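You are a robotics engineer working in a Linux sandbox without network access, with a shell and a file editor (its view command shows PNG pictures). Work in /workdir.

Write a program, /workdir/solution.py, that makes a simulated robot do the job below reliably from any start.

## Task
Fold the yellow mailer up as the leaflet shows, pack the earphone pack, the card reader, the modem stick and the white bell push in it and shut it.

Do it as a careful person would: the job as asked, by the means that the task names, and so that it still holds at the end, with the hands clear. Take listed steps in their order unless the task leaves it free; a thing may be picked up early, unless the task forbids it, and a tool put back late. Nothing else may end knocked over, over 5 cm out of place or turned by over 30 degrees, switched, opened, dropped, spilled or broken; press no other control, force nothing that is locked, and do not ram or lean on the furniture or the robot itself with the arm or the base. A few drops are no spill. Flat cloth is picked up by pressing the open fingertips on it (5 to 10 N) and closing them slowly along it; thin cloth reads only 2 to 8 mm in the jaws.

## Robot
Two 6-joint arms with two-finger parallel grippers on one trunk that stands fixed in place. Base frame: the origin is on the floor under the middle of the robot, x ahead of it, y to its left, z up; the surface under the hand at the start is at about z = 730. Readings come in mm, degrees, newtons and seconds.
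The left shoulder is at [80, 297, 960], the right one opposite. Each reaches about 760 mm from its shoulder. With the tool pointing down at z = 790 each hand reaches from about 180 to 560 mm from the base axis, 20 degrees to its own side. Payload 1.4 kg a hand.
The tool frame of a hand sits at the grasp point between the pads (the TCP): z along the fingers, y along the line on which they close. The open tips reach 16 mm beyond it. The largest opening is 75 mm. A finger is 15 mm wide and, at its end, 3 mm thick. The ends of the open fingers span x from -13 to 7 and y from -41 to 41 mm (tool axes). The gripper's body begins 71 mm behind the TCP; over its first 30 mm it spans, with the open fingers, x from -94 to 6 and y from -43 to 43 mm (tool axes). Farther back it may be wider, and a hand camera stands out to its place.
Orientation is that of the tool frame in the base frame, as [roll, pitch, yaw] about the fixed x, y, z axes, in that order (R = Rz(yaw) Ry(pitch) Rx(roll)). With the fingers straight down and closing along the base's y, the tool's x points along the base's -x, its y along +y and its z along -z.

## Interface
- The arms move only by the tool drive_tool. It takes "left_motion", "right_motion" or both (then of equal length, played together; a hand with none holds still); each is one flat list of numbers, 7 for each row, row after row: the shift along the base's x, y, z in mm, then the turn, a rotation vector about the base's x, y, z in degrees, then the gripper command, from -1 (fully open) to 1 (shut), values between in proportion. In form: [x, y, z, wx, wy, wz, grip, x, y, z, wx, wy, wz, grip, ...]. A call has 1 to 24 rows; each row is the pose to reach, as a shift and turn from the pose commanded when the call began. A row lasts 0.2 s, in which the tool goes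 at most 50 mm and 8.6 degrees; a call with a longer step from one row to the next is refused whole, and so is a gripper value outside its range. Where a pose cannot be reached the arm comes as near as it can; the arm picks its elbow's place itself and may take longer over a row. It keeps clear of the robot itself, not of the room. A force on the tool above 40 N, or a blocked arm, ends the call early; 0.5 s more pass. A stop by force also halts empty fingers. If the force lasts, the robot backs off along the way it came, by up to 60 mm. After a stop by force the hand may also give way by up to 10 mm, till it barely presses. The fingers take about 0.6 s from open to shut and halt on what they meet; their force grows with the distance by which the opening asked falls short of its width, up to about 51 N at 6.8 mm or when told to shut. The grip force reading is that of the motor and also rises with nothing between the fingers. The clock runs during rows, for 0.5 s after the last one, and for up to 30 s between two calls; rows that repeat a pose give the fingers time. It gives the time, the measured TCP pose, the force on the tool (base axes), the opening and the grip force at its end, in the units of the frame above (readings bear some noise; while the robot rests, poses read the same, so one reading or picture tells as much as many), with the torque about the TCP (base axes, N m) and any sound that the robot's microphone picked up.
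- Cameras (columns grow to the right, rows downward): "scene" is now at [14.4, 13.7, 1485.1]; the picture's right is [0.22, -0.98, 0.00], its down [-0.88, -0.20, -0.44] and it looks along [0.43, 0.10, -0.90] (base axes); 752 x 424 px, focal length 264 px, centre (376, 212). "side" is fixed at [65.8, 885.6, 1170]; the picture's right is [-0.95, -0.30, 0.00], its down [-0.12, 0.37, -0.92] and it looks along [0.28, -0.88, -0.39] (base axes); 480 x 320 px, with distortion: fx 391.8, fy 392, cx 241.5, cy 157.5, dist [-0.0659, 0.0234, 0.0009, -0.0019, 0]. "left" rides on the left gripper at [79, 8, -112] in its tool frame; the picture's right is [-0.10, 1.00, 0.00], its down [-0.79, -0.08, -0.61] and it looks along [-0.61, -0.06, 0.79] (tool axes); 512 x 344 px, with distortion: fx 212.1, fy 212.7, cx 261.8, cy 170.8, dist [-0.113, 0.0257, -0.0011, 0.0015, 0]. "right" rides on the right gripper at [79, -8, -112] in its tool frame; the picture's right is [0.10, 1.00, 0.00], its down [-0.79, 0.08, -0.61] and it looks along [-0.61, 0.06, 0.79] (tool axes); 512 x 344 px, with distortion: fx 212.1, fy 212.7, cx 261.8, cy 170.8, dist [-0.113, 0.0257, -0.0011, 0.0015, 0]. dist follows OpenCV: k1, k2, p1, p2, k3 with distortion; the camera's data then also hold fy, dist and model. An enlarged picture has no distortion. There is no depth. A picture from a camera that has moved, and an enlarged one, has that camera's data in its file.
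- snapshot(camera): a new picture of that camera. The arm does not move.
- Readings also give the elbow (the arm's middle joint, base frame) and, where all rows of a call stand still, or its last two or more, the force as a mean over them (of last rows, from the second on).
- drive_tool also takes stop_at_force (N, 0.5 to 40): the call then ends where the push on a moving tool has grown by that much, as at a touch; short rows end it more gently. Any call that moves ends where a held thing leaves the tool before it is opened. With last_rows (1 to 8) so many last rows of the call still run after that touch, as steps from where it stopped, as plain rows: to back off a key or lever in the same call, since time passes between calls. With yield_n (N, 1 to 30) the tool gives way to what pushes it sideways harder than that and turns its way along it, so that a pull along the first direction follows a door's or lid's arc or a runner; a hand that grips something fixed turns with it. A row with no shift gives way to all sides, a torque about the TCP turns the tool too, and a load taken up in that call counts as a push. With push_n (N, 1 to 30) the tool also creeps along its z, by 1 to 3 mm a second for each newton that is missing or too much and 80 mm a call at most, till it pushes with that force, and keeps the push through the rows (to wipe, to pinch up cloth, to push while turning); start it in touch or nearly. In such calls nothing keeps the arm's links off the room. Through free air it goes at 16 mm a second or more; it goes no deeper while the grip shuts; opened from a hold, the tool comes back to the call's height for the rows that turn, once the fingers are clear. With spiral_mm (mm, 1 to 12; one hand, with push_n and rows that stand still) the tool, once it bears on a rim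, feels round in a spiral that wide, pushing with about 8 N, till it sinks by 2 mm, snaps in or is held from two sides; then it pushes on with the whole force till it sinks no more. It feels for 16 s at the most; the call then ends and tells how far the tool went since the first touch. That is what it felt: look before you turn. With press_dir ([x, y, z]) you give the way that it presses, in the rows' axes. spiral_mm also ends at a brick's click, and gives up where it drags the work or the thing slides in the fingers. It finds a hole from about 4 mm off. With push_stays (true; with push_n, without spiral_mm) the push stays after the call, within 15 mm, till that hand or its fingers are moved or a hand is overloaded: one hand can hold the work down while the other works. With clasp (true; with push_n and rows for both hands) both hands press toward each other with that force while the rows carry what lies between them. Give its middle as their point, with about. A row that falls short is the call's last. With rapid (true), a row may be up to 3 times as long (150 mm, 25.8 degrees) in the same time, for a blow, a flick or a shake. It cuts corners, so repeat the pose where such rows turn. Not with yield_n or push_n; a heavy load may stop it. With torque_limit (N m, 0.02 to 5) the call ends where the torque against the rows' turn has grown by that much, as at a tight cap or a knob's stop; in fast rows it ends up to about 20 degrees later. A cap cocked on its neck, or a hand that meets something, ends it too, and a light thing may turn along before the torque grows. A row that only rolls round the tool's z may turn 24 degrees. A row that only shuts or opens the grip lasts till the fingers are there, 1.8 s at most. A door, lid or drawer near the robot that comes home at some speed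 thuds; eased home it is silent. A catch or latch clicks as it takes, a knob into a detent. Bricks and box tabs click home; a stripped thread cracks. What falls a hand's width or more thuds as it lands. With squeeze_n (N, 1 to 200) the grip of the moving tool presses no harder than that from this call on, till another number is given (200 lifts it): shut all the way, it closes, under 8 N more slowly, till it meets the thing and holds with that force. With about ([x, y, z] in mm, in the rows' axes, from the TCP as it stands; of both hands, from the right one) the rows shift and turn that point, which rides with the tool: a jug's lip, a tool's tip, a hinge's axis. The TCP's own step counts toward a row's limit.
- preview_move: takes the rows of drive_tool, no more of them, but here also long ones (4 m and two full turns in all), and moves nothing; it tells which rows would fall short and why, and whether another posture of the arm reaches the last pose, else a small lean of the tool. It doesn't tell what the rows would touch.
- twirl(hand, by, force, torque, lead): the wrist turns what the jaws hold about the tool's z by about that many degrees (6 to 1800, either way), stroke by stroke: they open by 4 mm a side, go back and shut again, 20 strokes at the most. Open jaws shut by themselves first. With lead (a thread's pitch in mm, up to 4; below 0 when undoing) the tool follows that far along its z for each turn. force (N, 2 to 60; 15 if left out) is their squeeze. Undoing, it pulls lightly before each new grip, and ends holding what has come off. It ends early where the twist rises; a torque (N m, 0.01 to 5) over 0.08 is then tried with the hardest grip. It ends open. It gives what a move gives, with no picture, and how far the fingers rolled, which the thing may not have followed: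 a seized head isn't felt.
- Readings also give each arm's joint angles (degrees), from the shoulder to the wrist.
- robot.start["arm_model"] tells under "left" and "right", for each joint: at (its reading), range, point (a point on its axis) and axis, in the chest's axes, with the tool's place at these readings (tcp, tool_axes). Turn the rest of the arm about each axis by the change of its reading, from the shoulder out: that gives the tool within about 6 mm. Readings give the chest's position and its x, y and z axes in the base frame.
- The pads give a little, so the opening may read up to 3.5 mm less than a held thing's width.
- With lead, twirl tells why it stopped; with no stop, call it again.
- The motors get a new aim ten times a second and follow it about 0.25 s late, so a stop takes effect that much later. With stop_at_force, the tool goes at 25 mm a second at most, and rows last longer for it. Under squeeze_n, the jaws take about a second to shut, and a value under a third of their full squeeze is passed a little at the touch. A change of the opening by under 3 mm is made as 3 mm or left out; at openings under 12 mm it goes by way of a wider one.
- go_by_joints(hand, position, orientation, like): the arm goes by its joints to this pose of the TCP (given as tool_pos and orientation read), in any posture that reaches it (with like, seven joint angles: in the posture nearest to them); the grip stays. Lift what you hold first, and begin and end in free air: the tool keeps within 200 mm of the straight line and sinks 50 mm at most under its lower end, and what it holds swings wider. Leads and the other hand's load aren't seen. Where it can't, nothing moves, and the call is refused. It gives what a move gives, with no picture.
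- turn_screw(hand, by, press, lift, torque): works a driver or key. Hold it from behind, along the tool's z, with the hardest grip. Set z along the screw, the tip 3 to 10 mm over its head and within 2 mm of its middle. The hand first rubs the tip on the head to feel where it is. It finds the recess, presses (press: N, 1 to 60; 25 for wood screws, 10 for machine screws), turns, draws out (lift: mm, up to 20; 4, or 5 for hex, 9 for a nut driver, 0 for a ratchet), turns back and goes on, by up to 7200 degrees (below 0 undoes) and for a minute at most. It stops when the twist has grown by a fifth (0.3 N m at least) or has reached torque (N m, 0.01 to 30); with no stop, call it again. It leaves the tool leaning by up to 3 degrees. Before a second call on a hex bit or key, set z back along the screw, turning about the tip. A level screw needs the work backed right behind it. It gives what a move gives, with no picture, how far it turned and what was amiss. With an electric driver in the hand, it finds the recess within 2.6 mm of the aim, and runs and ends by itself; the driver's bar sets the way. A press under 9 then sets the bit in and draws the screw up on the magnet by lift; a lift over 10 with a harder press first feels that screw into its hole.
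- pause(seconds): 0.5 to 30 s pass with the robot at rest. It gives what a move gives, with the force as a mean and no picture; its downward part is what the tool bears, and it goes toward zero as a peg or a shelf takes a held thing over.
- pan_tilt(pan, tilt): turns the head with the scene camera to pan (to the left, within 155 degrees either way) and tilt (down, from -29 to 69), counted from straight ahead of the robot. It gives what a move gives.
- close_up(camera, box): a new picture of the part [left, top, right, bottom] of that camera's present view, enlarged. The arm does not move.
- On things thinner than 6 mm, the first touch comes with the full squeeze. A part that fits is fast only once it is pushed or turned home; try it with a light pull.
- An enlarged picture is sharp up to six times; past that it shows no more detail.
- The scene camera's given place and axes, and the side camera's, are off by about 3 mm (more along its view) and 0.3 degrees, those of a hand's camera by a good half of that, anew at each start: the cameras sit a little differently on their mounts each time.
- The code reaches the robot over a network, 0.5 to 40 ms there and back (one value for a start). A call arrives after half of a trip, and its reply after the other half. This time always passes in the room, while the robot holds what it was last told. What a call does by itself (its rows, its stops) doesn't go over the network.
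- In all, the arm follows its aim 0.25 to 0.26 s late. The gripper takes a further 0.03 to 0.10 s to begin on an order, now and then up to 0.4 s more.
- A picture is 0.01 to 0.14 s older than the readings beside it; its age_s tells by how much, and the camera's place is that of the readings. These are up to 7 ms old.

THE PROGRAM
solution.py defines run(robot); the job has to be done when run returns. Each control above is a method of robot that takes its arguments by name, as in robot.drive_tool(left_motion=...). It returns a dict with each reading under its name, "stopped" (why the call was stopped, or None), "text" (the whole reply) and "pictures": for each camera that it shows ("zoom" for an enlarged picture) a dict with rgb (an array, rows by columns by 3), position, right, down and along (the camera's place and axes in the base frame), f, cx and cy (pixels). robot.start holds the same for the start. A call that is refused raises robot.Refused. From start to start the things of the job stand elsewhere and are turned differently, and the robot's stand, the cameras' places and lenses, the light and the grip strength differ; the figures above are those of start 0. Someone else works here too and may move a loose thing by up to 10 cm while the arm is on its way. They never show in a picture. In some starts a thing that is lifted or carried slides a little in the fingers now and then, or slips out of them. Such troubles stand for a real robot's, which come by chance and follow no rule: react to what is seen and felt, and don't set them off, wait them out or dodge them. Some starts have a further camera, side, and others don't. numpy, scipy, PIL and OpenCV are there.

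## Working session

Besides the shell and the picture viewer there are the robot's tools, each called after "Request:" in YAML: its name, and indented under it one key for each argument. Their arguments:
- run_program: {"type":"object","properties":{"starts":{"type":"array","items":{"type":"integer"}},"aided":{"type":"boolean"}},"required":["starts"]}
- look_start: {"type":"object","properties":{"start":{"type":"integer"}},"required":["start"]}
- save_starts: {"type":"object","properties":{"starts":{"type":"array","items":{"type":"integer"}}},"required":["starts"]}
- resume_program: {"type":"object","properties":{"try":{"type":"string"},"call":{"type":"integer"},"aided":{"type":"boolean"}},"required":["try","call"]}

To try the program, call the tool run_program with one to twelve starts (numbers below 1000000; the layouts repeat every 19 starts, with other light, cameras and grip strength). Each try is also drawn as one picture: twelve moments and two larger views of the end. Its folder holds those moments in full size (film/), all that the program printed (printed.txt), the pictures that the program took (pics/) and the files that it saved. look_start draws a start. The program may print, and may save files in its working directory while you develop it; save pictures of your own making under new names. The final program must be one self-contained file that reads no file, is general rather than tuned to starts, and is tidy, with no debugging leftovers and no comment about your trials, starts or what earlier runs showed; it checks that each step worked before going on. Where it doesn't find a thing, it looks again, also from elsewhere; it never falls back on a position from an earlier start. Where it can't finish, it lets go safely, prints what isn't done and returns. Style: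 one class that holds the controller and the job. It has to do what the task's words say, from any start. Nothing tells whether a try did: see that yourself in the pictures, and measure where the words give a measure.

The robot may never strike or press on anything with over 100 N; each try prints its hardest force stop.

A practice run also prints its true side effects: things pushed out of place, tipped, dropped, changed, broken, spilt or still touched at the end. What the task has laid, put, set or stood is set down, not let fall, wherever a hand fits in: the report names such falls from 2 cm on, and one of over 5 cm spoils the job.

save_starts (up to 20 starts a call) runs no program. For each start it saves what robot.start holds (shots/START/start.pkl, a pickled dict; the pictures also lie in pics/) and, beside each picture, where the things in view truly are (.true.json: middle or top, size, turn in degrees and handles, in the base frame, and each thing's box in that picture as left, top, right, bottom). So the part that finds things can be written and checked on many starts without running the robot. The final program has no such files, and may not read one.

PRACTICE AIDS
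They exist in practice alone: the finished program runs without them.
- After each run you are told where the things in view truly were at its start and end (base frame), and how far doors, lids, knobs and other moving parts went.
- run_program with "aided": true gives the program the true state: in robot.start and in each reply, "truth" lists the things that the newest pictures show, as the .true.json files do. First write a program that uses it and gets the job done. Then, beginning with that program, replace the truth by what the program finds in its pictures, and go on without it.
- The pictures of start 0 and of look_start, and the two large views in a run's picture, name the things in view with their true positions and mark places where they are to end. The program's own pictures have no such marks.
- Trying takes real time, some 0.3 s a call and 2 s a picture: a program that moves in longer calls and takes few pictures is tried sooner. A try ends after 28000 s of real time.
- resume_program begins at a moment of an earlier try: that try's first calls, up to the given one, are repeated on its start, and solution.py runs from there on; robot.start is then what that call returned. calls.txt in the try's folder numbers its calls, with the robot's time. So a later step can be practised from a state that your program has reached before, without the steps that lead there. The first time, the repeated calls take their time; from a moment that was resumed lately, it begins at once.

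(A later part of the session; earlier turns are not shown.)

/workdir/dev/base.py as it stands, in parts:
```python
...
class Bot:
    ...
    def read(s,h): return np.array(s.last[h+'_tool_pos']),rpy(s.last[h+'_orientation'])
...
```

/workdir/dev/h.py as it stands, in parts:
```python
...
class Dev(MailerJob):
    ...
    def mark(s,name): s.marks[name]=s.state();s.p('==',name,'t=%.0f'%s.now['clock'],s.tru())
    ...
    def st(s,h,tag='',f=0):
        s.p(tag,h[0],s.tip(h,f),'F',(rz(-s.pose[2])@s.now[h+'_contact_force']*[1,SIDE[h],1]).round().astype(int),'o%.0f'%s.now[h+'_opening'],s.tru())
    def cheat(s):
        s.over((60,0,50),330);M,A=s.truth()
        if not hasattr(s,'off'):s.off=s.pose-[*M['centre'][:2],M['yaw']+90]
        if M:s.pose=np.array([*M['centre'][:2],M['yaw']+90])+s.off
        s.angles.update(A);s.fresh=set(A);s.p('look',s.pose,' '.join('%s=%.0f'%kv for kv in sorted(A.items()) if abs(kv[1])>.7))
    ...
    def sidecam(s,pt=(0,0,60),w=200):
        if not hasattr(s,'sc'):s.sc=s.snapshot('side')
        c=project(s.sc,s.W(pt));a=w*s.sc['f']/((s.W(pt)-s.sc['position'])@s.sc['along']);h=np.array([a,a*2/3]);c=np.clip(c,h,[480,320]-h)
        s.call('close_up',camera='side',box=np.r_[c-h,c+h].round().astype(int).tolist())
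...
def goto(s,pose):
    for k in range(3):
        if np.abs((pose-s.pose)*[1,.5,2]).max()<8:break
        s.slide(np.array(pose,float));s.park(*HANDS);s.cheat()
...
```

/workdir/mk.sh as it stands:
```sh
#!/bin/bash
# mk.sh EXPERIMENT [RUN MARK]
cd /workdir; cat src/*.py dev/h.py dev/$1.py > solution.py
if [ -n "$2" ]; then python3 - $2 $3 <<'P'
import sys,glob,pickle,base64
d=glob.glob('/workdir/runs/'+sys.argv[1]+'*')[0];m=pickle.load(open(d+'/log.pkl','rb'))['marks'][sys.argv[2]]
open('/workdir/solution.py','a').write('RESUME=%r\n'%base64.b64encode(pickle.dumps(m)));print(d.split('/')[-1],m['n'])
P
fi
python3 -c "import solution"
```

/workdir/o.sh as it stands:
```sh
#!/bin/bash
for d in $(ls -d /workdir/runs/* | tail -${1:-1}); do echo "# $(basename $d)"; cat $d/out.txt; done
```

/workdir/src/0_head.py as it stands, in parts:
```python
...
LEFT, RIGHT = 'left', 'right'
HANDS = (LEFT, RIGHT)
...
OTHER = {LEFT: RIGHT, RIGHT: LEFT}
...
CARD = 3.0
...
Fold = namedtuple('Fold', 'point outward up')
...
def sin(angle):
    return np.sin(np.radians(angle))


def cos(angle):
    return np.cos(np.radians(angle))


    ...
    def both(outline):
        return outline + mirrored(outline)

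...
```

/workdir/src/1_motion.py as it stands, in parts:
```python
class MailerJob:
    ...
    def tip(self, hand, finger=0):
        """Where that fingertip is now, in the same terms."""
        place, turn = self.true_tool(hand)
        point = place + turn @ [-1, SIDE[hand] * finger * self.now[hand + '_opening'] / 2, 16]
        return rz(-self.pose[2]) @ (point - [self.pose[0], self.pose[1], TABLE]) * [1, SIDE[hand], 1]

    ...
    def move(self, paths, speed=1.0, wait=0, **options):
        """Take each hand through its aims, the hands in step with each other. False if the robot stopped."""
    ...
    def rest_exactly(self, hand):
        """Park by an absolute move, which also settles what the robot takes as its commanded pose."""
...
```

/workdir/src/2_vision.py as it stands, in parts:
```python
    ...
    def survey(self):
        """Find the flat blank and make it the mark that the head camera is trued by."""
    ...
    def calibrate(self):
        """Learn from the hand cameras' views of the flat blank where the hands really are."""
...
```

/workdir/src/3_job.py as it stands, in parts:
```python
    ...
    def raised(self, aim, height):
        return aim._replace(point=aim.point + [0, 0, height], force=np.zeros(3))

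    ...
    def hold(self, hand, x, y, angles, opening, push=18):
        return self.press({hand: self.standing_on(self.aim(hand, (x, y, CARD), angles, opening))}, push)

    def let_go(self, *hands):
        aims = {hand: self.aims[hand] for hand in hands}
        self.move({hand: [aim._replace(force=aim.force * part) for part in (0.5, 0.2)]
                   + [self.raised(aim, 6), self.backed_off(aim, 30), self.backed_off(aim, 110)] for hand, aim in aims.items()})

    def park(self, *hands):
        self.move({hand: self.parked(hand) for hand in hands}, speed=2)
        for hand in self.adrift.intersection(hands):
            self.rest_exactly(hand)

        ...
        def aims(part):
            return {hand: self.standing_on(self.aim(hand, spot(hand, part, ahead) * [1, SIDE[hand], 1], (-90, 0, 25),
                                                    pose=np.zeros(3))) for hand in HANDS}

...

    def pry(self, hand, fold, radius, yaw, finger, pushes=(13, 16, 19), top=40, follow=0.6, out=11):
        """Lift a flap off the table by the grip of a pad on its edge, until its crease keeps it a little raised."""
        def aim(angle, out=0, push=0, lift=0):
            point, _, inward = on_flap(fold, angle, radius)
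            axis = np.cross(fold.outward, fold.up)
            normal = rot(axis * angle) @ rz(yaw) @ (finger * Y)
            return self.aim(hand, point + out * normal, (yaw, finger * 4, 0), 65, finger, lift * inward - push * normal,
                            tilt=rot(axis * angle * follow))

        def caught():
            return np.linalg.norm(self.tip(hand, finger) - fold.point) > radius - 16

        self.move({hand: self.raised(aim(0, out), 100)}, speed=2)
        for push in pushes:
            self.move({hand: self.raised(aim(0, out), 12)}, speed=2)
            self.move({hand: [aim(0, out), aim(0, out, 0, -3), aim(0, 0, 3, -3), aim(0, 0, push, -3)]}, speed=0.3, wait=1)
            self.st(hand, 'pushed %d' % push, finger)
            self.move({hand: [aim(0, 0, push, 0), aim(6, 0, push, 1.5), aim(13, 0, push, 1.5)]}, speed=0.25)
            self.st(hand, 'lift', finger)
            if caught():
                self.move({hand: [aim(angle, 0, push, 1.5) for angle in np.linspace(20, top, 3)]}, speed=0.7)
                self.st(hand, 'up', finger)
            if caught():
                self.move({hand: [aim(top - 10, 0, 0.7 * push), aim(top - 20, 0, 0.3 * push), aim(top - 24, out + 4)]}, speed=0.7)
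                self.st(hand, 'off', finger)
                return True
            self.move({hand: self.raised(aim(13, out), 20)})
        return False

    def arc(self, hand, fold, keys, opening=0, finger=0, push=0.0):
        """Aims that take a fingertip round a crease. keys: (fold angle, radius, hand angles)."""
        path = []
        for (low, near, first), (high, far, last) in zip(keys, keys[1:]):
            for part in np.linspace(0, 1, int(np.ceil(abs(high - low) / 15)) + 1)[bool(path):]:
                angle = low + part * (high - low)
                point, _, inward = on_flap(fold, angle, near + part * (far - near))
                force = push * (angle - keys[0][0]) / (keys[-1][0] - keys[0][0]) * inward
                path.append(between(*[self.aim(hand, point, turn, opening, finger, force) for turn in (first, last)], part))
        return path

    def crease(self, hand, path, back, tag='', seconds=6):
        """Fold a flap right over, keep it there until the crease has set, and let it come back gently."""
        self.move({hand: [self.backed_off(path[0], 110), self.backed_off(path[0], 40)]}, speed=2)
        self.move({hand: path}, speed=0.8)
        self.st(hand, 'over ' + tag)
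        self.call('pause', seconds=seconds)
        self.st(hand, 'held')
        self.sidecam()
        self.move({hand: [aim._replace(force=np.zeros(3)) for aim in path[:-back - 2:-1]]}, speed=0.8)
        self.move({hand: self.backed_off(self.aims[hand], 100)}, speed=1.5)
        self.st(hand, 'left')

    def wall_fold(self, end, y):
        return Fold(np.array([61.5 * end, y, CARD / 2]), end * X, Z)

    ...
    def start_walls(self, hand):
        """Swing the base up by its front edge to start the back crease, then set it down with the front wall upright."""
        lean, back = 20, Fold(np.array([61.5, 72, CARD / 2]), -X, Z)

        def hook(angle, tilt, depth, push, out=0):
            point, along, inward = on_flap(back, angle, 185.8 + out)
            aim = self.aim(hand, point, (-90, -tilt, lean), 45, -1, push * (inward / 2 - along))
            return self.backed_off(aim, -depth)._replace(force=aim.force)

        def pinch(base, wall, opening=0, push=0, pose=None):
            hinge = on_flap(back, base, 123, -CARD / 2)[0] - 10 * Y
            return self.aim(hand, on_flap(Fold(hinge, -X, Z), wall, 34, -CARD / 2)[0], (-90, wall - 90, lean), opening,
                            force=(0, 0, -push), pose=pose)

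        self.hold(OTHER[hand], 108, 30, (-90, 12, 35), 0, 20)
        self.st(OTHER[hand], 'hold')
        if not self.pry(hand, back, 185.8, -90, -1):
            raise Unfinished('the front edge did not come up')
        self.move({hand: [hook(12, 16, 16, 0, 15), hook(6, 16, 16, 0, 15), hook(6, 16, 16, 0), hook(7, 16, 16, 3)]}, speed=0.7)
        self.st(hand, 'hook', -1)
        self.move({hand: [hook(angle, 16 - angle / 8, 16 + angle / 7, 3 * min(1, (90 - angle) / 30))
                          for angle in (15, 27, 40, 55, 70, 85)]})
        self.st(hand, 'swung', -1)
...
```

View /workdir/v/a.png

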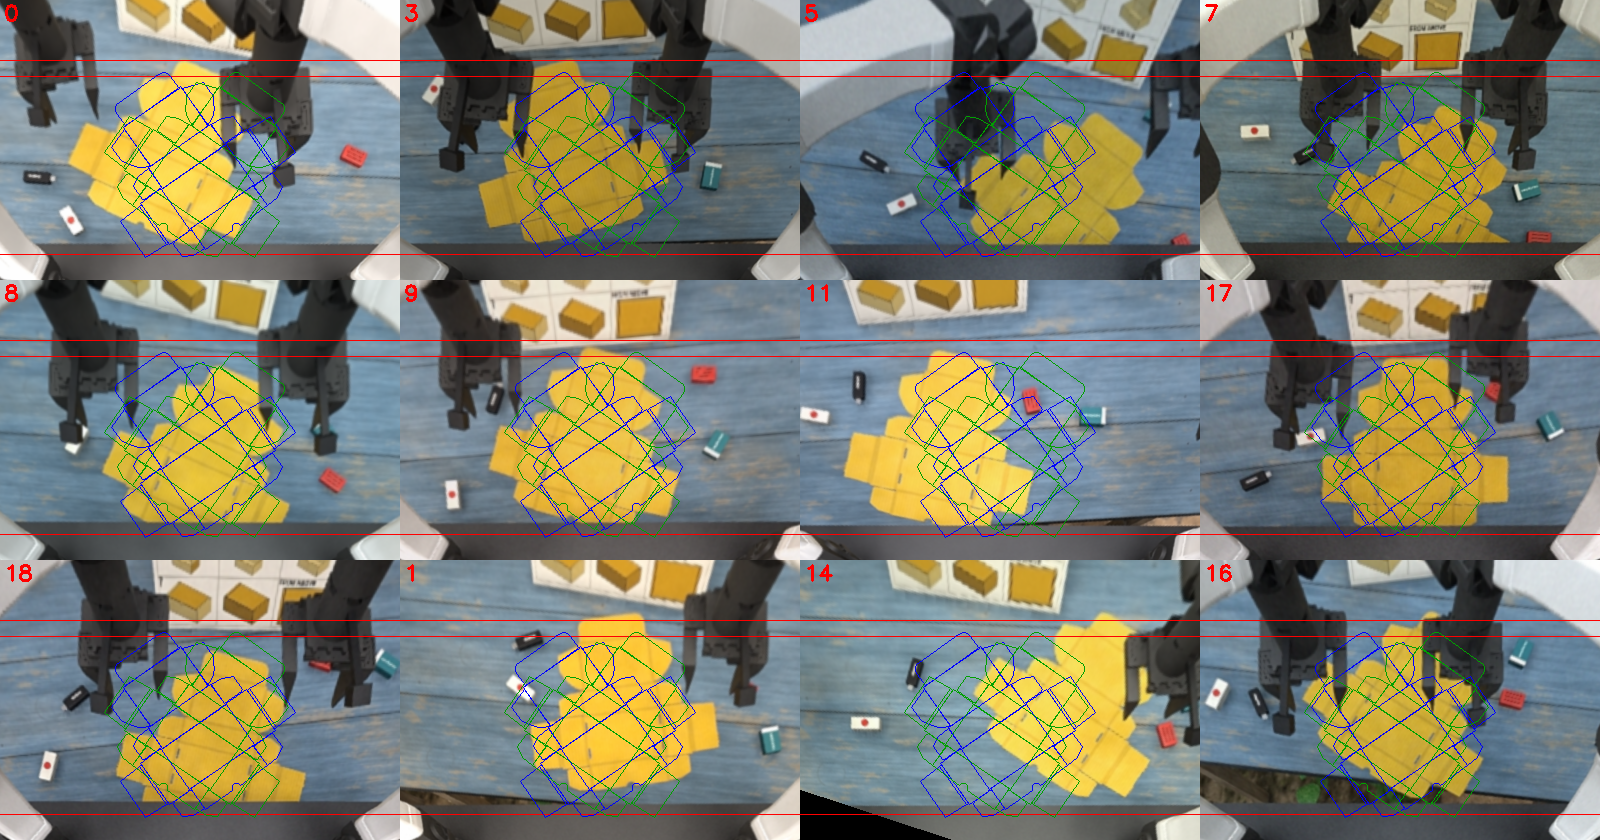

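```bash
cd /workdir && cat dev/x1.py dev/x3.py | head -12; python3 - <<'E'
s=open('src/3_job.py').read()
a=s.index("        def caught():");b=s.index("    def arc(self")
s=s[:a]+'''        def both(aims):
            return {hand: aims, OTHER[hand]: [holder._replace(force=holder.force - 0.7 * aim.force * [1, 1, 0]) for aim in aims]}

        def caught():
            return np.linalg.norm(self.tip(hand, finger) - fold.point) > radius - 16

        holder = self.aims[OTHER[hand]]
        self.move({hand: self.raised(aim(0, out), 100)}, speed=2)
        for push in pushes:
            self.move({hand: self.raised(aim(0, out), 12)}, speed=2)
            self.move(both([aim(0, out), aim(0, out, 0, -3), aim(0, 0, 6, -4), aim(0, 0, push, -8)]), speed=0.35, wait=1)
            self.st(hand, 'pushed %d' % push, finger)
            self.move(both([aim(0, 0, push, -2), aim(1, 0, push, 0), aim(5, 0, push, 1), aim(12, 0, push, 1.5)]), speed=0.17)
            self.st(hand, 'lift', finger)
            if caught():
                self.move(both([aim(angle, 0, push, 1.5) for angle in np.linspace(20, top, 3)]), speed=0.22)
                self.st(hand, 'up', finger)
            if caught():
                self.move(both([aim(top - 8, 0, 0.8 * push), aim(top - 18, 0, 0.5 * push), aim(top - 24, 0, 1),
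                                aim(top - 26, out + 4)]), speed=0.5)
                self.st(hand, 'off', finger)
                return True
            self.move(both([self.raised(aim(13, out), 20)]))
        return False

'''+s[b:]
s=s.replace("pushes=(13, 16, 19), top=40, follow=0.6, out=11","pushes=(11, 13, 15, 11), top=40, follow=0.7, out=10")
s=s.replace("lean, back = 20, Fold(np.array([61.5, 72, CARD / 2]), -X, Z)","lean, back = 20, Fold(np.array([61.5, 80, CARD / 2]), -X, Z)").replace("[0] - 10 * Y","[0] - 16 * Y")
s=s.replace("self.hold(OTHER[hand], 108, 30, (-90, 12, 35), 0, 20)","self.hold(OTHER[hand], 110, 25, (-90, 12, 35), 0, 19)")
open('src/3_job.py','w').write(s)
s=open('dev/h.py').read()
s+='''
def begin(s):
    s.park(*HANDS);[s.rest_exactly(h) for h in HANDS];s.survey();s.calibrate();s.park(*HANDS);s.cheat();s.mark('cal')
def place(s):
    side=1 if s.pose[2]<0 else -1;far=s.pose[0]+297*cos(s.pose[2])+72*abs(sin(s.pose[2]));roomy=far>660
    goto(s,np.array([360 if roomy else 329,20*side,-side*np.clip(abs(s.pose[2]),15 if roomy else 35,35)]));s.mark('slid')
    return (LEFT,RIGHT) if side>0 else (RIGHT,LEFT)
'''
s=s.replace("if np.abs((pose-s.pose)*[1,.5,2]).max()<8:break","if np.abs((pose-s.pose)*[1,.3,2]).max()<6:break")
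open('dev/h.py','w').write(s)
E
cat > dev/x6.py <<'E'
def experiment(s):
    begin(s);L,R=place(s)
    s.start_walls(L);s.cheat();s.mark('started')
    s.hold(R,20,60,(-90,0,35),0,18);s.st(R,'hold')
    s.crease(L,s.arc(L,s.wall_fold(-1,50),[(32,60,(-90,-12,20)),(60,50,(-90,-12,20)),(146,48,(-90,-5,20))],35,-1,6),5,'front')
    s.let_go(R);s.park(*HANDS);s.cheat();s.mark('front')
    s.hold(R,0,195,(-90,0,35),75,20);s.st(R,'hold')
    s.crease(L,s.arc(L,s.wall_fold(1,104),[(24,184,(-90,2,45)),(40,160,(-90,4,45)),(90,150,(-90,4,40)),(146,150,(-90,5,40))],40,1,1.5),5,'back')
    s.park(L);s.cheat();s.mark('back')
E
sed -i 's/        self.sidecam()\n//' src/3_job.py; python3 - <<'E'
s=open('/workdir/src/3_job.py').read().replace("        self.sidecam()\n","");open('/workdir/src/3_job.py','w').write(s)
E
./mk.sh x6
```

```text
def experiment(s):
    for h in HANDS:s.rest_exactly(h)
    s.survey();s.p(s.pose,s.scene_error,s.tru());s.mark('survey')
    s.calibrate();s.move({h:s.parked(h) for h in HANDS},speed=2);s.mark('cal')
    s.snapshot('scene')
def experiment(s):
    L,R=LEFT,RIGHT
    s.hold(R,25,0,(-90,0,35),75)
    for a,N,top in((-12,10,(15,30,40)),(-5,10,(15,30,40)),(-20,10,(15,30,40)),(-12,16,(15,30,40))):
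        s.pry(L,'front','front',(-124.3,25),(-1,0),(-90,a,25),20,-1,N,2.5,top)
        s.move({L:s.aim(L,(-150,25,50),(-90,a,25),20,-1)});s.st(L,f'front {a} {N}')
        if s.truth()[1].get('front',0)>8:break
```

Request:
run_program:
  starts: [7,12,17,6]
  aided: true

```text
start 7: the program ran to its end; ended at 153 s after 100 calls; force stops 1, the hardest at 41 N; side effects: none; picture: runs/029_start7/film.png
truly, at the start (base frame, mm): yellow mailer middle [236.0, -48.0, 731.0], turned -115.0 degrees; earphone pack middle [321.0, -312.0, 738.0], turned -74.0 degrees; yellow mailer inside top [240.0, -50.0, 733.0], turned -115.0 degrees; card reader middle [200.0, -342.0, 738.0], turned -95.0 degrees; modem stick middle [410.0, 236.0, 738.0], turned 118.0 degrees; white bell push middle [465.0, 358.0, 739.0], turned 92.0 degrees; yellow mailer left wall top middle [305.0, 102.0, 731.0], turned to 0.0 degrees (shut 90.0, open 0.0); yellow mailer left inner wall middle [319.0, 133.0, 731.0], turned to 0.0 degrees (shut 90.0, open 0.0); yellow mailer left outer wall middle [290.0, 70.0, 731.0], turned to 0.0 degrees (shut 90.0, open 0.0); yellow mailer left back ear middle [371.0, 25.0, 731.0], turned to 0.0 degrees (shut 90.0, open 0.0); yellow mailer left front ear middle [204.0, 101.0, 731.0], turned to -0.0 degrees (shut 90.0, open 0.0); yellow mailer right back ear middle [269.0, -197.0, 731.0], turned to 0.0 degrees (shut 90.0, open 0.0); yellow mailer back wall middle [321.0, -87.0, 731.0], turned to -0.0 degrees (shut 90.0, open 0.0); yellow mailer right lid wing middle [359.0, -225.0, 731.0], turned to 0.0 degrees (shut 90.0, open 0.0); yellow mailer lid middle [404.0, -125.0, 731.0], turned to -0.0 degrees (shut 90.0, open 0.0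); yellow mailer right outer wall middle [182.0, -166.0, 731.0], turned to 0.0 degrees (shut 90.0, open 0.0)
truly, at the end (base frame, mm): yellow mailer middle [313.0, 21.0, 731.0], turned -120.0 degrees; earphone pack middle [321.0, -312.0, 738.0], turned -74.0 degrees; yellow mailer inside top [316.0, 19.0, 733.0], turned -120.0 degrees; card reader middle [200.0, -342.0, 738.0], turned -95.0 degrees; modem stick middle [416.0, 251.0, 738.0], turned 140.0 degrees; white bell push middle [465.0, 358.0, 739.0], turned 92.0 degrees; yellow mailer right inner wall middle [212.0, -151.0, 732.0], turned to -0.0 degrees (shut 90.0, open 0.0); yellow mailer right wall top middle [230.0, -121.0, 732.0], turned to -0.0 degrees (shut 90.0, open 0.0); yellow mailer right outer wall middle [247.0, -91.0, 732.0], turned to 0.0 degrees (shut 90.0, open 0.0); yellow mailer right back ear middle [330.0, -130.0, 732.0], turned to 0.1 degrees (shut 90.0, open 0.0); yellow mailer right front ear middle [172.0, -38.0, 732.0], turned to 0.0 degrees (shut 90.0, open 0.0); yellow mailer right lid wing middle [417.0, -167.0, 732.0], turned to 0.1 degrees (shut 90.0, open 0.0); yellow mailer left front ear middle [295.0, 173.0, 732.0], turned to 0.0 degrees (shut 90.0, open 0.0); yellow mailer left inner wall middle [413.0, 194.0, 732.0], turned to -0.0 degrees (shut 90.0, open 0.0); yellow mailer left wall top middle [396.0, 164.0, 732.0], turned to 0.0 degrees (shut 90.0, open 0.0); yellow mailer back wall middle [393.0, -25.0, 731.0], turned to 0.0 degrees (shut 90.0, open 0.0)
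truly, parts that move: yellow mailer left wall top turns from 90 (shut) to 0 (open) degrees: 0 at the start, 0 to 0 on the way, 0 at the end; yellow mailer left inner wall turns from 90 (shut) to 0 (open) degrees: 0 at the start, 0 to 0 on the way, -0 at the end; yellow mailer left outer wall turns from 90 (shut) to 0 (open) degrees: 0 at the start, 0 to 0 on the way, 0 at the end; yellow mailer left back ear turns from 90 (shut) to 0 (open) degrees: 0 at the start, 0 to 0.2 on the way, 0.2 at the end; yellow mailer left front ear turns from 90 (shut) to 0 (open) degrees: -0 at the start, -0 to -0 on the way, 0 at the end; yellow mailer right back ear turns from 90 (shut) to 0 (open) degrees: 0 at the start, -0.1 to 0.1 on the way, 0.1 at the end; yellow mailer back wall turns from 90 (shut) to 0 (open) degrees: -0 at the start, -0 to -0 on the way, 0 at the end; yellow mailer right lid wing turns from 90 (shut) to 0 (open) degrees: 0 at the start, 0 to 0.1 on the way, 0.1 at the end

start 12: the program ran to its end; ended at 136 s after 83 calls; force stops 0; side effects: spares box left inner is still touched; picture: runs/029_start12/film.png
truly, at the start (base frame, mm): yellow mailer middle [413.0, 63.0, 731.0], turned -72.0 degrees; earphone pack middle [655.0, -254.0, 738.0], turned -98.0 degrees; yellow mailer inside top [416.0, 64.0, 733.0], turned -72.0 degrees; card reader middle [517.0, -279.0, 738.0], turned -123.0 degrees; modem stick middle [415.0, 426.0, 738.0], turned -120.0 degrees; white bell push middle [542.0, 350.0, 739.0], turned 95.0 degrees; yellow mailer right front ear middle [364.0, -82.0, 731.0], turned to -0.0 degrees (shut 90.0, open 0.0); yellow mailer front wall middle [324.0, 34.0, 731.0], turned to 0.0 degrees (shut 90.0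, open 0.0); yellow mailer right outer wall middle [453.0, -61.0, 731.0], turned to 0.0 degrees (shut 90.0, open 0.0); yellow mailer right wall top middle [464.0, -94.0, 731.0], turned to 0.0 degrees (shut 90.0, open 0.0); yellow mailer right inner wall middle [475.0, -127.0, 731.0], turned to 0.0 degrees (shut 90.0, open 0.0); yellow mailer right back ear middle [538.0, -25.0, 731.0], turned to 0.0 degrees (shut 90.0, open 0.0); yellow mailer left front ear middle [287.0, 150.0, 731.0], turned to -0.0 degrees (shut 90.0, open 0.0); yellow mailer back wall middle [501.0, 92.0, 731.0], turned to -0.0 degrees (shut 90.0, open 0.0); yellow mailer left outer wall middle [372.0, 186.0, 731.0], turned to 0.0 degrees (shut 90.0, open 0.0); yellow mailer left inner wall middle [351.0, 252.0, 731.0], turned to 0.0 degrees (shut 90.0, open 0.0)
truly, at the end (base frame, mm): yellow mailer middle [359.0, -3.0, 732.0], turned -91.0 degrees; earphone pack middle [655.0, -254.0, 738.0], turned -98.0 degrees; yellow mailer inside top [363.0, -3.0, 733.0], turned -91.0 degrees; card reader middle [517.0, -279.0, 738.0], turned -123.0 degrees; modem stick middle [415.0, 426.0, 738.0], turned -120.0 degrees; white bell push middle [542.0, 350.0, 739.0], turned 95.0 degrees; yellow mailer left inner wall middle [361.0, 196.0, 731.0], turned to 0.1 degrees (shut 90.0, open 0.0); yellow mailer left wall top middle [361.0, 162.0, 731.0], turned to -0.1 degrees (shut 90.0, open 0.0); yellow mailer left outer wall middle [360.0, 127.0, 732.0], turned to -0.0 degrees (shut 90.0, open 0.0); yellow mailer left front ear middle [294.0, 120.0, 761.0], turned to -0.8 degrees (shut 90.0, open 0.0); yellow mailer left back ear middle [429.0, 118.0, 761.0], turned to -1.0 degrees (shut 90.0, open 0.0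); yellow mailer left lid wing middle [447.0, 106.0, 853.0], turned to 0.2 degrees (shut 90.0, open 0.0); yellow mailer front wall middle [292.0, -2.0, 762.0], turned to 81.2 degrees (shut 90.0, open 0.0); yellow mailer back wall middle [427.0, -4.0, 762.0], turned to 77.5 degrees (shut 90.0, open 0.0); yellow mailer lid middle [445.0, -4.0, 852.0], turned to 1.3 degrees (shut 90.0, open 0.0); yellow mailer right inner wall middle [356.0, -202.0, 732.0], turned to -0.0 degrees (shut 90.0, open 0.0)
truly, parts that move: yellow mailer right front ear turns from 90 (shut) to 0 (open) degrees: -0 at the start, -8.8 to -0 on the way, -0.8 at the end; yellow mailer front wall turns from 90 (shut) to 0 (open) degrees: 0 at the start, 0 to 139.1 on the way, 81.2 at the end; yellow mailer right outer wall turns from 90 (shut) to 0 (open) degrees: 0 at the start, 0 to 0.6 on the way, 0 at the end; yellow mailer right wall top turns from 90 (shut) to 0 (open) degrees: 0 at the start, 0 to 0.1 on the way, 0.1 at the end; yellow mailer right inner wall turns from 90 (shut) to 0 (open) degrees: 0 at the start, 0 to 0 on the way, -0 at the end; yellow mailer right back ear turns from 90 (shut) to 0 (open) degrees: 0 at the start, -1 to 0.2 on the way, -1 at the end; yellow mailer left front ear turns from 90 (shut) to 0 (open) degrees: -0 at the start, -8.8 to -0 on the way, -0.8 at the end; yellow mailer back wall turns from 90 (shut) to 0 (open) degrees: -0 at the start, -0 to 79.9 on the way, 77.5 at the end

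start 17: the program ran to its end; ended at 150 s after 100 calls; force stops 1, the hardest at 42 N; side effects: none; picture: runs/029_start17/film.png
truly, at the start (base frame, mm): yellow mailer middle [308.0, -35.0, 731.0], turned -90.0 degrees; earphone pack middle [434.0, -368.0, 738.0], turned 27.0 degrees; yellow mailer inside top [312.0, -35.0, 733.0], turned -90.0 degrees; card reader middle [516.0, -239.0, 738.0], turned 56.0 degrees; modem stick middle [305.0, 356.0, 738.0], turned -66.0 degrees; white bell push middle [408.0, 220.0, 739.0], turned 103.0 degrees; yellow mailer right back ear middle [399.0, -158.0, 731.0], turned to 0.0 degrees (shut 90.0, open 0.0); yellow mailer right outer wall middle [307.0, -165.0, 731.0], turned to 0.0 degrees (shut 90.0, open 0.0); yellow mailer right wall top middle [307.0, -200.0, 731.0], turned to 0.0 degrees (shut 90.0, open 0.0); yellow mailer left wall top middle [309.0, 129.0, 731.0], turned to 0.0 degrees (shut 90.0, open 0.0); yellow mailer left inner wall middle [309.0, 164.0, 731.0], turned to 0.0 degrees (shut 90.0, open 0.0); yellow mailer left outer wall middle [309.0, 95.0, 731.0], turned to 0.0 degrees (shut 90.0, open 0.0); yellow mailer back wall middle [401.0, -36.0, 731.0], turned to -0.0 degrees (shut 90.0, open 0.0); yellow mailer right inner wall middle [307.0, -235.0, 731.0], turned to 0.0 degrees (shut 90.0, open 0.0); yellow mailer right lid wing middle [493.0, -147.0, 731.0], turned to 0.0 degrees (shut 90.0, open 0.0); yellow mailer left front ear middle [217.0, 88.0, 731.0], turned to -0.0 degrees (shut 90.0, open 0.0)
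truly, at the end (base frame, mm): yellow mailer middle [318.0, 33.0, 731.0], turned -115.0 degrees; earphone pack middle [434.0, -368.0, 738.0], turned 27.0 degrees; yellow mailer inside top [322.0, 31.0, 733.0], turned -115.0 degrees; card reader middle [516.0, -239.0, 738.0], turned 56.0 degrees; modem stick middle [305.0, 356.0, 738.0], turned -66.0 degrees; white bell push middle [443.0, 247.0, 739.0], turned 155.0 degrees; yellow mailer right inner wall middle [233.0, -147.0, 732.0], turned to 0.0 degrees (shut 90.0, open 0.0); yellow mailer right wall top middle [248.0, -116.0, 732.0], turned to 0.1 degrees (shut 90.0, open 0.0); yellow mailer right outer wall middle [263.0, -85.0, 732.0], turned to 0.0 degrees (shut 90.0, open 0.0); yellow mailer right back ear middle [349.0, -117.0, 732.0], turned to 0.1 degrees (shut 90.0, open 0.0); yellow mailer right front ear middle [183.0, -39.0, 732.0], turned to 0.0 degrees (shut 90.0, open 0.0); yellow mailer right lid wing middle [439.0, -147.0, 732.0], turned to 0.2 degrees (shut 90.0, open 0.0); yellow mailer left inner wall middle [404.0, 212.0, 732.0], turned to -0.0 degrees (shut 90.0, open 0.0); yellow mailer left front ear middle [288.0, 182.0, 732.0], turned to 0.0 degrees (shut 90.0, open 0.0); yellow mailer left wall top middle [389.0, 181.0, 732.0], turned to 0.0 degrees (shut 90.0, open 0.0); yellow mailer back wall middle [403.0, -7.0, 732.0], turned to 0.0 degrees (shut 90.0, open 0.0)
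truly, parts that move: yellow mailer right back ear turns from 90 (shut) to 0 (open) degrees: 0 at the start, 0 to 0.1 on the way, 0.1 at the end; yellow mailer right outer wall turns from 90 (shut) to 0 (open) degrees: 0 at the start, 0 to 0 on the way, 0 at the end; yellow mailer right wall top turns from 90 (shut) to 0 (open) degrees: 0 at the start, 0 to 0.1 on the way, 0.1 at the end; yellow mailer left wall top turns from 90 (shut) to 0 (open) degrees: 0 at the start, 0 to 0.1 on the way, 0 at the end; yellow mailer left inner wall turns from 90 (shut) to 0 (open) degrees: 0 at the start, 0 to 0 on the way, -0 at the end; yellow mailer left outer wall turns from 90 (shut) to 0 (open) degrees: 0 at the start, 0 to 0 on the way, 0 at the end; yellow mailer back wall turns from 90 (shut) to 0 (open) degrees: -0 at the start, -0 to -0 on the way, 0 at the end; yellow mailer right inner wall turns from 90 (shut) to 0 (open) degrees: 0 at the start, 0 to 0 on the way, 0 at the end

start 6: the program ran to its end; ended at 145 s after 90 calls; force stops 0; side effects: spares box right inner is still touched; picture: runs/029_start6/film.png
truly, at the start (base frame, mm): yellow mailer middle [389.0, -10.0, 731.0], turned -91.0 degrees; earphone pack middle [549.0, -370.0, 738.0], turned 3.0 degrees; yellow mailer inside top [393.0, -11.0, 733.0], turned -91.0 degrees; card reader middle [543.0, -234.0, 738.0], turned -74.0 degrees; modem stick middle [475.0, 277.0, 738.0], turned 90.0 degrees; white bell push middle [624.0, 239.0, 739.0], turned 139.0 degrees; yellow mailer right wall top middle [384.0, -175.0, 731.0], turned to 0.0 degrees (shut 90.0, open 0.0); yellow mailer right inner wall middle [384.0, -210.0, 731.0], turned to 0.0 degrees (shut 90.0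, open 0.0); yellow mailer right outer wall middle [385.0, -140.0, 731.0], turned to 0.0 degrees (shut 90.0, open 0.0); yellow mailer right front ear middle [294.0, -130.0, 731.0], turned to -0.0 degrees (shut 90.0, open 0.0); yellow mailer right back ear middle [477.0, -135.0, 731.0], turned to 0.0 degrees (shut 90.0, open 0.0); yellow mailer front wall middle [296.0, -8.0, 731.0], turned to 0.0 degrees (shut 90.0, open 0.0); yellow mailer back wall middle [482.0, -13.0, 731.0], turned to -0.0 degrees (shut 90.0, open 0.0); yellow mailer right lid wing middle [571.0, -126.0, 731.0], turned to 0.0 degrees (shut 90.0, open 0.0); yellow mailer lid middle [573.0, -15.0, 731.0], turned to -0.0 degrees (shut 90.0, open 0.0); yellow mailer left front ear middle [300.0, 114.0, 731.0], turned to -0.0 degrees (shut 90.0, open 0.0)
truly, at the end (base frame, mm): yellow mailer middle [349.0, 5.0, 732.0], turned -89.0 degrees; earphone pack middle [549.0, -370.0, 738.0], turned 3.0 degrees; yellow mailer inside top [353.0, 5.0, 733.0], turned -89.0 degrees; card reader middle [543.0, -234.0, 738.0], turned -74.0 degrees; modem stick middle [475.0, 277.0, 738.0], turned 90.0 degrees; white bell push middle [624.0, 239.0, 739.0], turned 139.0 degrees; yellow mailer right inner wall middle [353.0, -194.0, 731.0], turned to 0.1 degrees (shut 90.0, open 0.0); yellow mailer right wall top middle [352.0, -160.0, 731.0], turned to -0.1 degrees (shut 90.0, open 0.0); yellow mailer right outer wall middle [352.0, -125.0, 731.0], turned to -0.0 degrees (shut 90.0, open 0.0); yellow mailer right front ear middle [285.0, -119.0, 761.0], turned to -1.0 degrees (shut 90.0, open 0.0); yellow mailer right back ear middle [420.0, -116.0, 761.0], turned to -0.9 degrees (shut 90.0, open 0.0); yellow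 mailer right lid wing middle [437.0, -104.0, 853.0], turned to 0.2 degrees (shut 90.0, open 0.0); yellow mailer front wall middle [283.0, 4.0, 762.0], turned to 81.3 degrees (shut 90.0, open 0.0); yellow mailer back wall middle [417.0, 6.0, 762.0], turned to 78.0 degrees (shut 90.0, open 0.0); yellow mailer lid middle [435.0, 6.0, 852.0], turned to 1.3 degrees (shut 90.0, open 0.0); yellow mailer left inner wall middle [346.0, 204.0, 732.0], turned to -0.0 degrees (shut 90.0, open 0.0)
truly, parts that move: yellow mailer right wall top turns from 90 (shut) to 0 (open) degrees: 0 at the start, -0.1 to 0.1 on the way, -0.1 at the end; yellow mailer right inner wall turns from 90 (shut) to 0 (open) degrees: 0 at the start, 0 to 0.1 on the way, 0.1 at the end; yellow mailer right outer wall turns from 90 (shut) to 0 (open) degrees: 0 at the start, 0 to 0.6 on the way, -0 at the end; yellow mailer right front ear turns from 90 (shut) to 0 (open) degrees: -0 at the start, -9.1 to -0 on the way, -1 at the end; yellow mailer right back ear turns from 90 (shut) to 0 (open) degrees: 0 at the start, -5.6 to 0.1 on the way, -0.9 at the end; yellow mailer front wall turns from 90 (shut) to 0 (open) degrees: 0 at the start, 0 to 139.2 on the way, 81.3 at the end; yellow mailer back wall turns from 90 (shut) to 0 (open) degrees: -0 at the start, -0 to 80 on the way, 78 at the end; yellow mailer right lid wing turns from 90 (shut) to 0 (open) degrees: 0 at the start, 0 to 0.2 on the way, 0.2 at the end
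```

```bash
cd /workdir && ./o.sh 4 | cut -c1-170 | grep -v "^ \|^$"
```

```text
# 029_start12
32 look [406.3  63.7  18.3] 
32 == cal t=28 M[413, 63, 731],18,t0 
39 look [364.3 -16.3  18.3] 
39 == slid t=40 M[371, -17, 732],18,t0 
42 hold l [109.5  26.2   3. ] F [ 1  0 21] o0 M[371, -17, 732],18,t0 
45 pushed 11 r [-122.5   78.4   -1.6] F [-12   0   5] o66 M[371, -17, 731],18,t0 fr=1
46 lift r [-116.3   79.6   42.3] F [-9  1 -1] o66 M[374, -17, 745],19,t12 ba=12 fr=4
47 up r [-81.5  79.8 115.5] F [-13   2   2] o66 M[384, -14, 768],19,t36 ba=36 fr=6
48 off r [-134.8   80.2   47.4] F [ 5 -1  0] o66 M[373, -18, 743],19,t11 ba=10 fr=1
49 hook r [-117.7   74.3    8.3] F [-1 -2 -5] o45 M[373, -18, 738],19,t6 ba=6
50 swung r [ 35.6  71.2 165.8] F [-14   1  -1] o45 M[420, -2, 792],19,t79 ba=79 fr=5
54 alone r [ 40.8  63.4 151.3] F [-1  1  0] o2 M[422, -1, 793],18,t80 ba=80 fr=7
55 down r [-63.   63.5  34.3] F [0 1 4] o2 M[371, -17, 734],18,t2 ba=35 fr=87
56 carried r [-50.6  60.   39.3] F [ 5 -2  0] o2 M[377, 3, 737],0,t5 ba=35 fr=82
57 tilted r [-40.8  63.5  29.3] F [-5  2  4] o2 M[373, 2, 732],0,t0 ba=35 fr=114
62 look [352.3  -2.3  -0.7] back=35 front=59
62 == started t=87 M[359, -3, 732],-1,t0 
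65 hold l [19.1 62.6  3.9] F [ 2  2 22] o0 M[359, -3, 731],-1,t0 ba=35 fr=59
67 over front r [-8.  48.9 37.8] F [-9  5 10] o35 M[359, -3, 731],-1,t0 ba=35 fr=139 lfea=-6 rfea=-6
68 held r [-7.8 48.9 37.5] F [-7  2  9] o35 M[359, -3, 731],-1,t0 ba=35 fr=139 lfea=-9 rfea=-9
70 left r [-75.7  85.3 145.7] F [-1  1 -4] o35 M[359, -3, 731],-1,t0 ba=35 fr=81 lfea=-1 rfea=-1
73 look [352.3  -2.3  -0.7] back=35 front=81 left front ear=-1 right front ear=-1
73 == front t=111 M[359, -3, 732],-1,t0 lfea=-1 rfea=-1
76 hold l [ -3.6 196.    4.8] F [-2  3 26] o75 M[359, -3, 732],-1,t0 ba=34 fr=81 lfea=-1
78 over back r [-75.6 104.2  91.2] F [ 6 -1  1] o40 M[359, -3, 732],-1,t0 lbea=-1 lfea=-1 li=13 rfea=-1 rwi=8
79 held r [-75.7 104.2  91. ] F [3 0 2] o40 M[359, -3, 732],-1,t0 lbea=-4 lfea=-1 li=11 rfea=-1 rwi=8
81 left r [ 79.3 173.2 224.3] F [-4 -1 -4] o40 M[359, -3, 732],-1,t0 lbea=-1 lfea=-1 li=1 rbea=-1 rwi=2
83 look [352.3  -2.3  -0.7] back=78 front=81 left back ear=-1 left front ear=-1 lid=1 right back ear=-1 right front ear=-1 right wing=2
83 == back t=136 M[359, -3, 732],-1,t0 ba=78 fr=81 lbea=-1 lfea=-1 li=1
83 end t=136 real=289
# 029_start17
32 look [304.3 -36.4  -0.1] 
32 == cal t=27 M[308, -35, 731],0,t0 
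39 look [311.3  15.6 -20.1] 
46 look [308.3  29.6 -25.1] 
53 look [311.3  29.6 -26.1] 
53 == slid t=61 M[315, 31, 732],-26,t0 
56 hold r [110.1  25.    7.2] F [ 1  2 24] o0 M[315, 31, 732],-26,t0 
58 STOP None ["row 1 (row 1: the arm would meet the robot's body; short by 11.0 mm and 0.0 degrees)"]
59 STOP None ["row 1 (row 1: the arm would meet the robot's body; short by 13.0 mm and 1.0 degrees)"]
59 pushed 11 l [-134.6   79.2   65.7] F [1 1 3] o66 M[315, 31, 732],-26,t0 
60 STOP None ["row 1 (row 1: the arm would meet the robot's body; short by 8.0 mm and 1.0 degrees)"]
60 lift l [-134.6   79.2   65.7] F [0 0 2] o66 M[315, 31, 732],-26,t0 
61 STOP stopped in row 4 (right hand): the force on the tool passed its limit at 42 N (the readings are from after the stop); the commanded pose is now the measured one [
61 up l [-126.8   79.9   63.7] F [ 5 -1 -1] o66 M[317, 32, 732],-25,t0 
62 off l [-135.3   79.2   48.6] F [ 5 -1 -2] o66 M[317, 32, 732],-25,t0 
63 STOP None ["row 4 (row 4: the arm would meet the robot's body; short by 3.0 mm and 6.0 degrees)"]
63 hook l [-132.1   78.6   42.1] F [ 4 -2 -1] o55 M[317, 32, 732],-25,t0 
64 swung l [ 45.7  70.8 155.5] F [-11   0  -1] o45 M[317, 32, 732],-25,t0 
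69 alone l [ 48.1  62.4 154.9] F [ 1  0 -1] o0 M[317, 31, 732],-25,t0 
70 down l [-66.4  66.5  32.3] F [0 1 3] o0 M[317, 31, 732],-25,t0 
71 carried l [-60.1  62.8  34.9] F [-1  2  0] o0 M[317, 31, 732],-25,t0 
72 tilted l [-47.7  67.2  25.2] F [-6  2  0] o0 M[317, 31, 732],-25,t0 
78 look [313.3  29.6 -25.1] 
78 == started t=102 M[317, 31, 732],-25,t0 
81 hold r [20.5 59.9  7.4] F [-1  6 23] o0 M[318, 32, 731],-25,t0 
83 STOP None ["row 2 (row 2: the arm would meet the robot's body; short by 9.0 mm and 0.0 degrees)"]
83 over front l [-100.4   55.1   41. ] F [0 2 3] o35 M[318, 32, 731],-25,t0 
84 held l [-100.4   55.1   41. ] F [-1  2  2] o35 M[318, 33, 731],-25,t0 
86 left l [-79.3  83.6 143.8] F [ 0 -1 -4] o35 M[318, 33, 731],-25,t0 
90 look [314.3  31.6 -25.1] 
90 == front t=126 M[318, 33, 731],-25,t0 
91 STOP None ["row 6 (row 6: the arm would meet the robot's body; short by 22.0 mm and 7.0 degrees)"]
92 STOP None ["row 1 (row 1: the arm would meet the robot's body; short by 10.0 mm and 1.0 degrees)"]
93 STOP None ["row 1 (row 1: the arm would meet the robot's body; short by 24.0 mm and 2.0 degrees)"]
93 hold r [ 17.7 269.2 103.8] F [3 0 1] o75 M[318, 33, 731],-25,t0 
95 over back l [-88.  103.4  85.4] F [5 1 0] o40 M[318, 33, 731],-25,t0 
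96 held l [-88.1 103.3  85.4] F [4 1 0] o40 M[318, 33, 731],-25,t0 
98 left l [177.2 199.5 221.6] F [-15  -7  -7] o40 M[318, 33, 731],-25,t0 
100 look [314.3  31.6 -25.1] 
100 == back t=150 M[318, 33, 731],-25,t0 
100 end t=150 real=267
# 029_start6
32 look [390.9 -12.4  -1.6] 
32 == cal t=27 M[389, -10, 731],-1,t0 
39 look [365.9  15.6 -11.6] 
46 look [362.9  18.6 -12.6] 
46 == slid t=50 M[361, 21, 732],-12,t0 
49 hold r [109.   26.5   3.5] F [ 0  3 22] o0 M[361, 21, 732],-12,t0 
52 pushed 11 l [-121.8   79.8    2.5] F [-10   2   8] o66 M[361, 21, 732],-12,t0 
53 lift l [-116.4   80.2   42.6] F [-11   2   2] o65 M[362, 21, 743],-13,t11 ba=11 fr=4
54 up l [-81.1  81.  116.6] F [-12   2   2] o65 M[373, 19, 768],-13,t36 ba=35 fr=6
55 off l [-133.    81.2   46.3] F [ 5 -1 -1] o65 M[362, 21, 743],-13,t11 ba=10 fr=1
56 hook l [-117.9   74.1    9.5] F [-1 -1 -3] o45 M[362, 21, 738],-13,t6 ba=6
57 swung l [ 34.9  72.5 161.4] F [-9  1 -1] o45 M[410, 10, 792],-13,t79 ba=79 fr=5
61 alone l [ 41.8  64.  153.2] F [3 0 0] o2 M[412, 9, 793],-12,t80 ba=80 fr=6
62 down l [-61.7  64.3  35.3] F [-1  1  4] o2 M[361, 20, 734],-12,t2 ba=35 fr=87 lou=1
63 carried l [-53.4  63.1  39.3] F [ 4 -2  0] o2 M[365, 1, 736],1,t4 ba=35 fr=84
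64 tilted l [-41.9  64.8  29.7] F [-4  2  3] o2 M[361, 0, 732],0,t0 ba=35 fr=114
69 look [350.9   2.6   0.4] back=35 front=59
69 == started t=96 M[349, 5, 732],1,t0 
72 hold r [17.4 63.3  4.2] F [-1  2 24] o0 M[349, 5, 731],1,t0 ba=35 fr=59
74 over front l [-8.1 48.8 37.4] F [-8  6 12] o35 M[349, 5, 731],1,t0 ba=35 fr=139 lfea=-6 rfea=-6
75 held l [-7.8 48.9 37.2] F [-5  3 10] o35 M[349, 5, 731],1,t0 ba=35 fr=139 lfea=-9 rfea=-9
77 left l [-76.7  84.2 143.7] F [ 0 -2 -2] o35 M[349, 5, 731],1,t0 ba=35 fr=81 lfea=-1 rfea=-1
80 look [350.9   2.6   0.4] back=35 front=81 left front ear=-1 right front ear=-1
80 == front t=120 M[349, 5, 732],1,t0 lfea=-1 rfea=-1
83 hold r [ -4.5 196.2   4.9] F [-1  1 23] o75 M[349, 5, 732],1,t0 ba=35 fr=81 rfea=-1
85 over back l [-77.4 102.9  88.7] F [6 1 2] o40 M[349, 5, 732],1,t0 lfea=-1 lwi=7 li=15 rbea=-2 rfea=-1
86 held l [-77.5 102.9  88.7] F [5 0 1] o40 M[349, 5, 732],1,t0 lfea=-1 lwi=7 li=12 rbea=-6 rfea=-1
88 left l [ 81.5 169.6 222.9] F [ 0 -1 -3] o40 M[349, 5, 732],1,t0 lbea=-1 lwi=2 li=1 rbea=-1 rfea=-1
90 look [350.9   2.6   0.4] back=78 front=81 left back ear=-1 left front ear=-1 left wing=2 lid=1 right back ear=-1 right front ear=-1
90 == back t=145 M[349, 5, 732],1,t0 ba=78 fr=81 li=1 rbea=-1 rfea=-1
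90 end t=145 real=316
# 029_start7
32 look [240.1 -50.1 -24.4] 
32 == cal t=27 M[236, -48, 731],-25,t0 
39 look [294.1  11.9 -24.4] 
46 look [312.1  18.9 -29.4] 
53 look [313.1  16.9 -29.4] 
53 == slid t=63 M[309, 19, 732],-30,t0 
56 hold r [109.4  27.4   8. ] F [ 1  3 25] o0 M[309, 19, 732],-30,t0 
58 STOP None ["row 1 (row 1: the arm would meet the robot's body; short by 11.0 mm and 0.0 degrees)"]
59 STOP None ["row 1 (row 1: the arm would meet the robot's body; short by 14.0 mm and 1.0 degrees)"]
59 pushed 11 l [-134.7   81.8   66.4] F [0 0 2] o65 M[309, 20, 732],-30,t0 
60 STOP None ["row 1 (row 1: the arm would meet the robot's body; short by 8.0 mm and 0.0 degrees)"]
60 lift l [-134.6   81.7   66.4] F [0 0 3] o65 M[309, 20, 732],-30,t0 
61 STOP stopped in row 3 (right hand): the force on the tool passed its limit at 41 N (the readings are from after the stop); the commanded pose is now the measured one [
61 up l [-136.1   82.3   62. ] F [ 3 -1  0] o65 M[311, 20, 732],-30,t0 
62 off l [-133.6   81.7   49.5] F [ 6  0 -3] o65 M[311, 20, 732],-30,t0 
63 STOP None ["row 4 (row 4: the arm would meet the robot's body; short by 2.0 mm and 4.0 degrees)"]
63 hook l [-131.4   79.6   40.3] F [ 3 -2 -1] o55 M[311, 20, 732],-30,t0 
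64 swung l [ 48.1  69.3 160.6] F [-12  -1  -2] o45 M[311, 20, 732],-30,t0 
69 alone l [ 49.1  63.2 156.3] F [2 0 0] o0 M[311, 19, 732],-30,t0 
70 down l [-66.1  64.4  33.3] F [0 0 4] o0 M[311, 19, 732],-30,t0 
71 carried l [-61.1  63.1  36.7] F [-4  6  2] o0 M[311, 19, 732],-30,t0 
72 tilted l [-48.2  66.7  26.5] F [-4  2  2] o0 M[311, 19, 732],-30,t0 
78 look [315.1  16.9 -29.4] 
78 == started t=104 M[311, 19, 732],-30,t0 
81 hold r [21.9 61.2  5.8] F [-2  5 27] o0 M[313, 21, 731],-30,t0 
83 STOP None ["row 2 (row 2: the arm would meet the robot's body; short by 5.0 mm and 0.0 degrees)"]
83 over front l [-98.   52.4  38.2] F [0 1 4] o35 M[313, 21, 731],-30,t0 
84 held l [-98.1  52.3  38.2] F [1 1 4] o35 M[313, 21, 731],-30,t0 
86 left l [-80.5  83.2 142.5] F [-1 -2 -4] o35 M[313, 21, 731],-30,t0 
90 look [317.1  18.9 -29.4] 
90 == front t=128 M[313, 21, 731],-30,t0 
91 STOP None ["row 5 (row 5: the arm would meet the robot's body; short by 10.0 mm and 2.0 degrees)"]
92 STOP None ["row 1 (row 1: the arm would meet the robot's body; short by 10.0 mm and 1.0 degrees)"]
93 STOP None ["row 1 (row 1: the arm would meet the robot's body; short by 23.0 mm and 2.0 degrees)"]
93 hold r [ 40.1 282.5 114.6] F [4 1 2] o75 M[313, 21, 731],-30,t0 
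95 over back l [-89.1 102.3  86.3] F [ 6  2 -1] o40 M[313, 21, 731],-30,t0 
96 held l [-89.1 102.2  86.2] F [ 4  0 -1] o40 M[313, 21, 731],-30,t0 
98 left l [188.4 204.5 120.2] F [-8 -3 -1] o40 M[313, 21, 731],-30,t0 
100 look [317.1  18.9 -29.4] 
100 == back t=153 M[313, 21, 731],-30,t0 
100 end t=153 real=276
```

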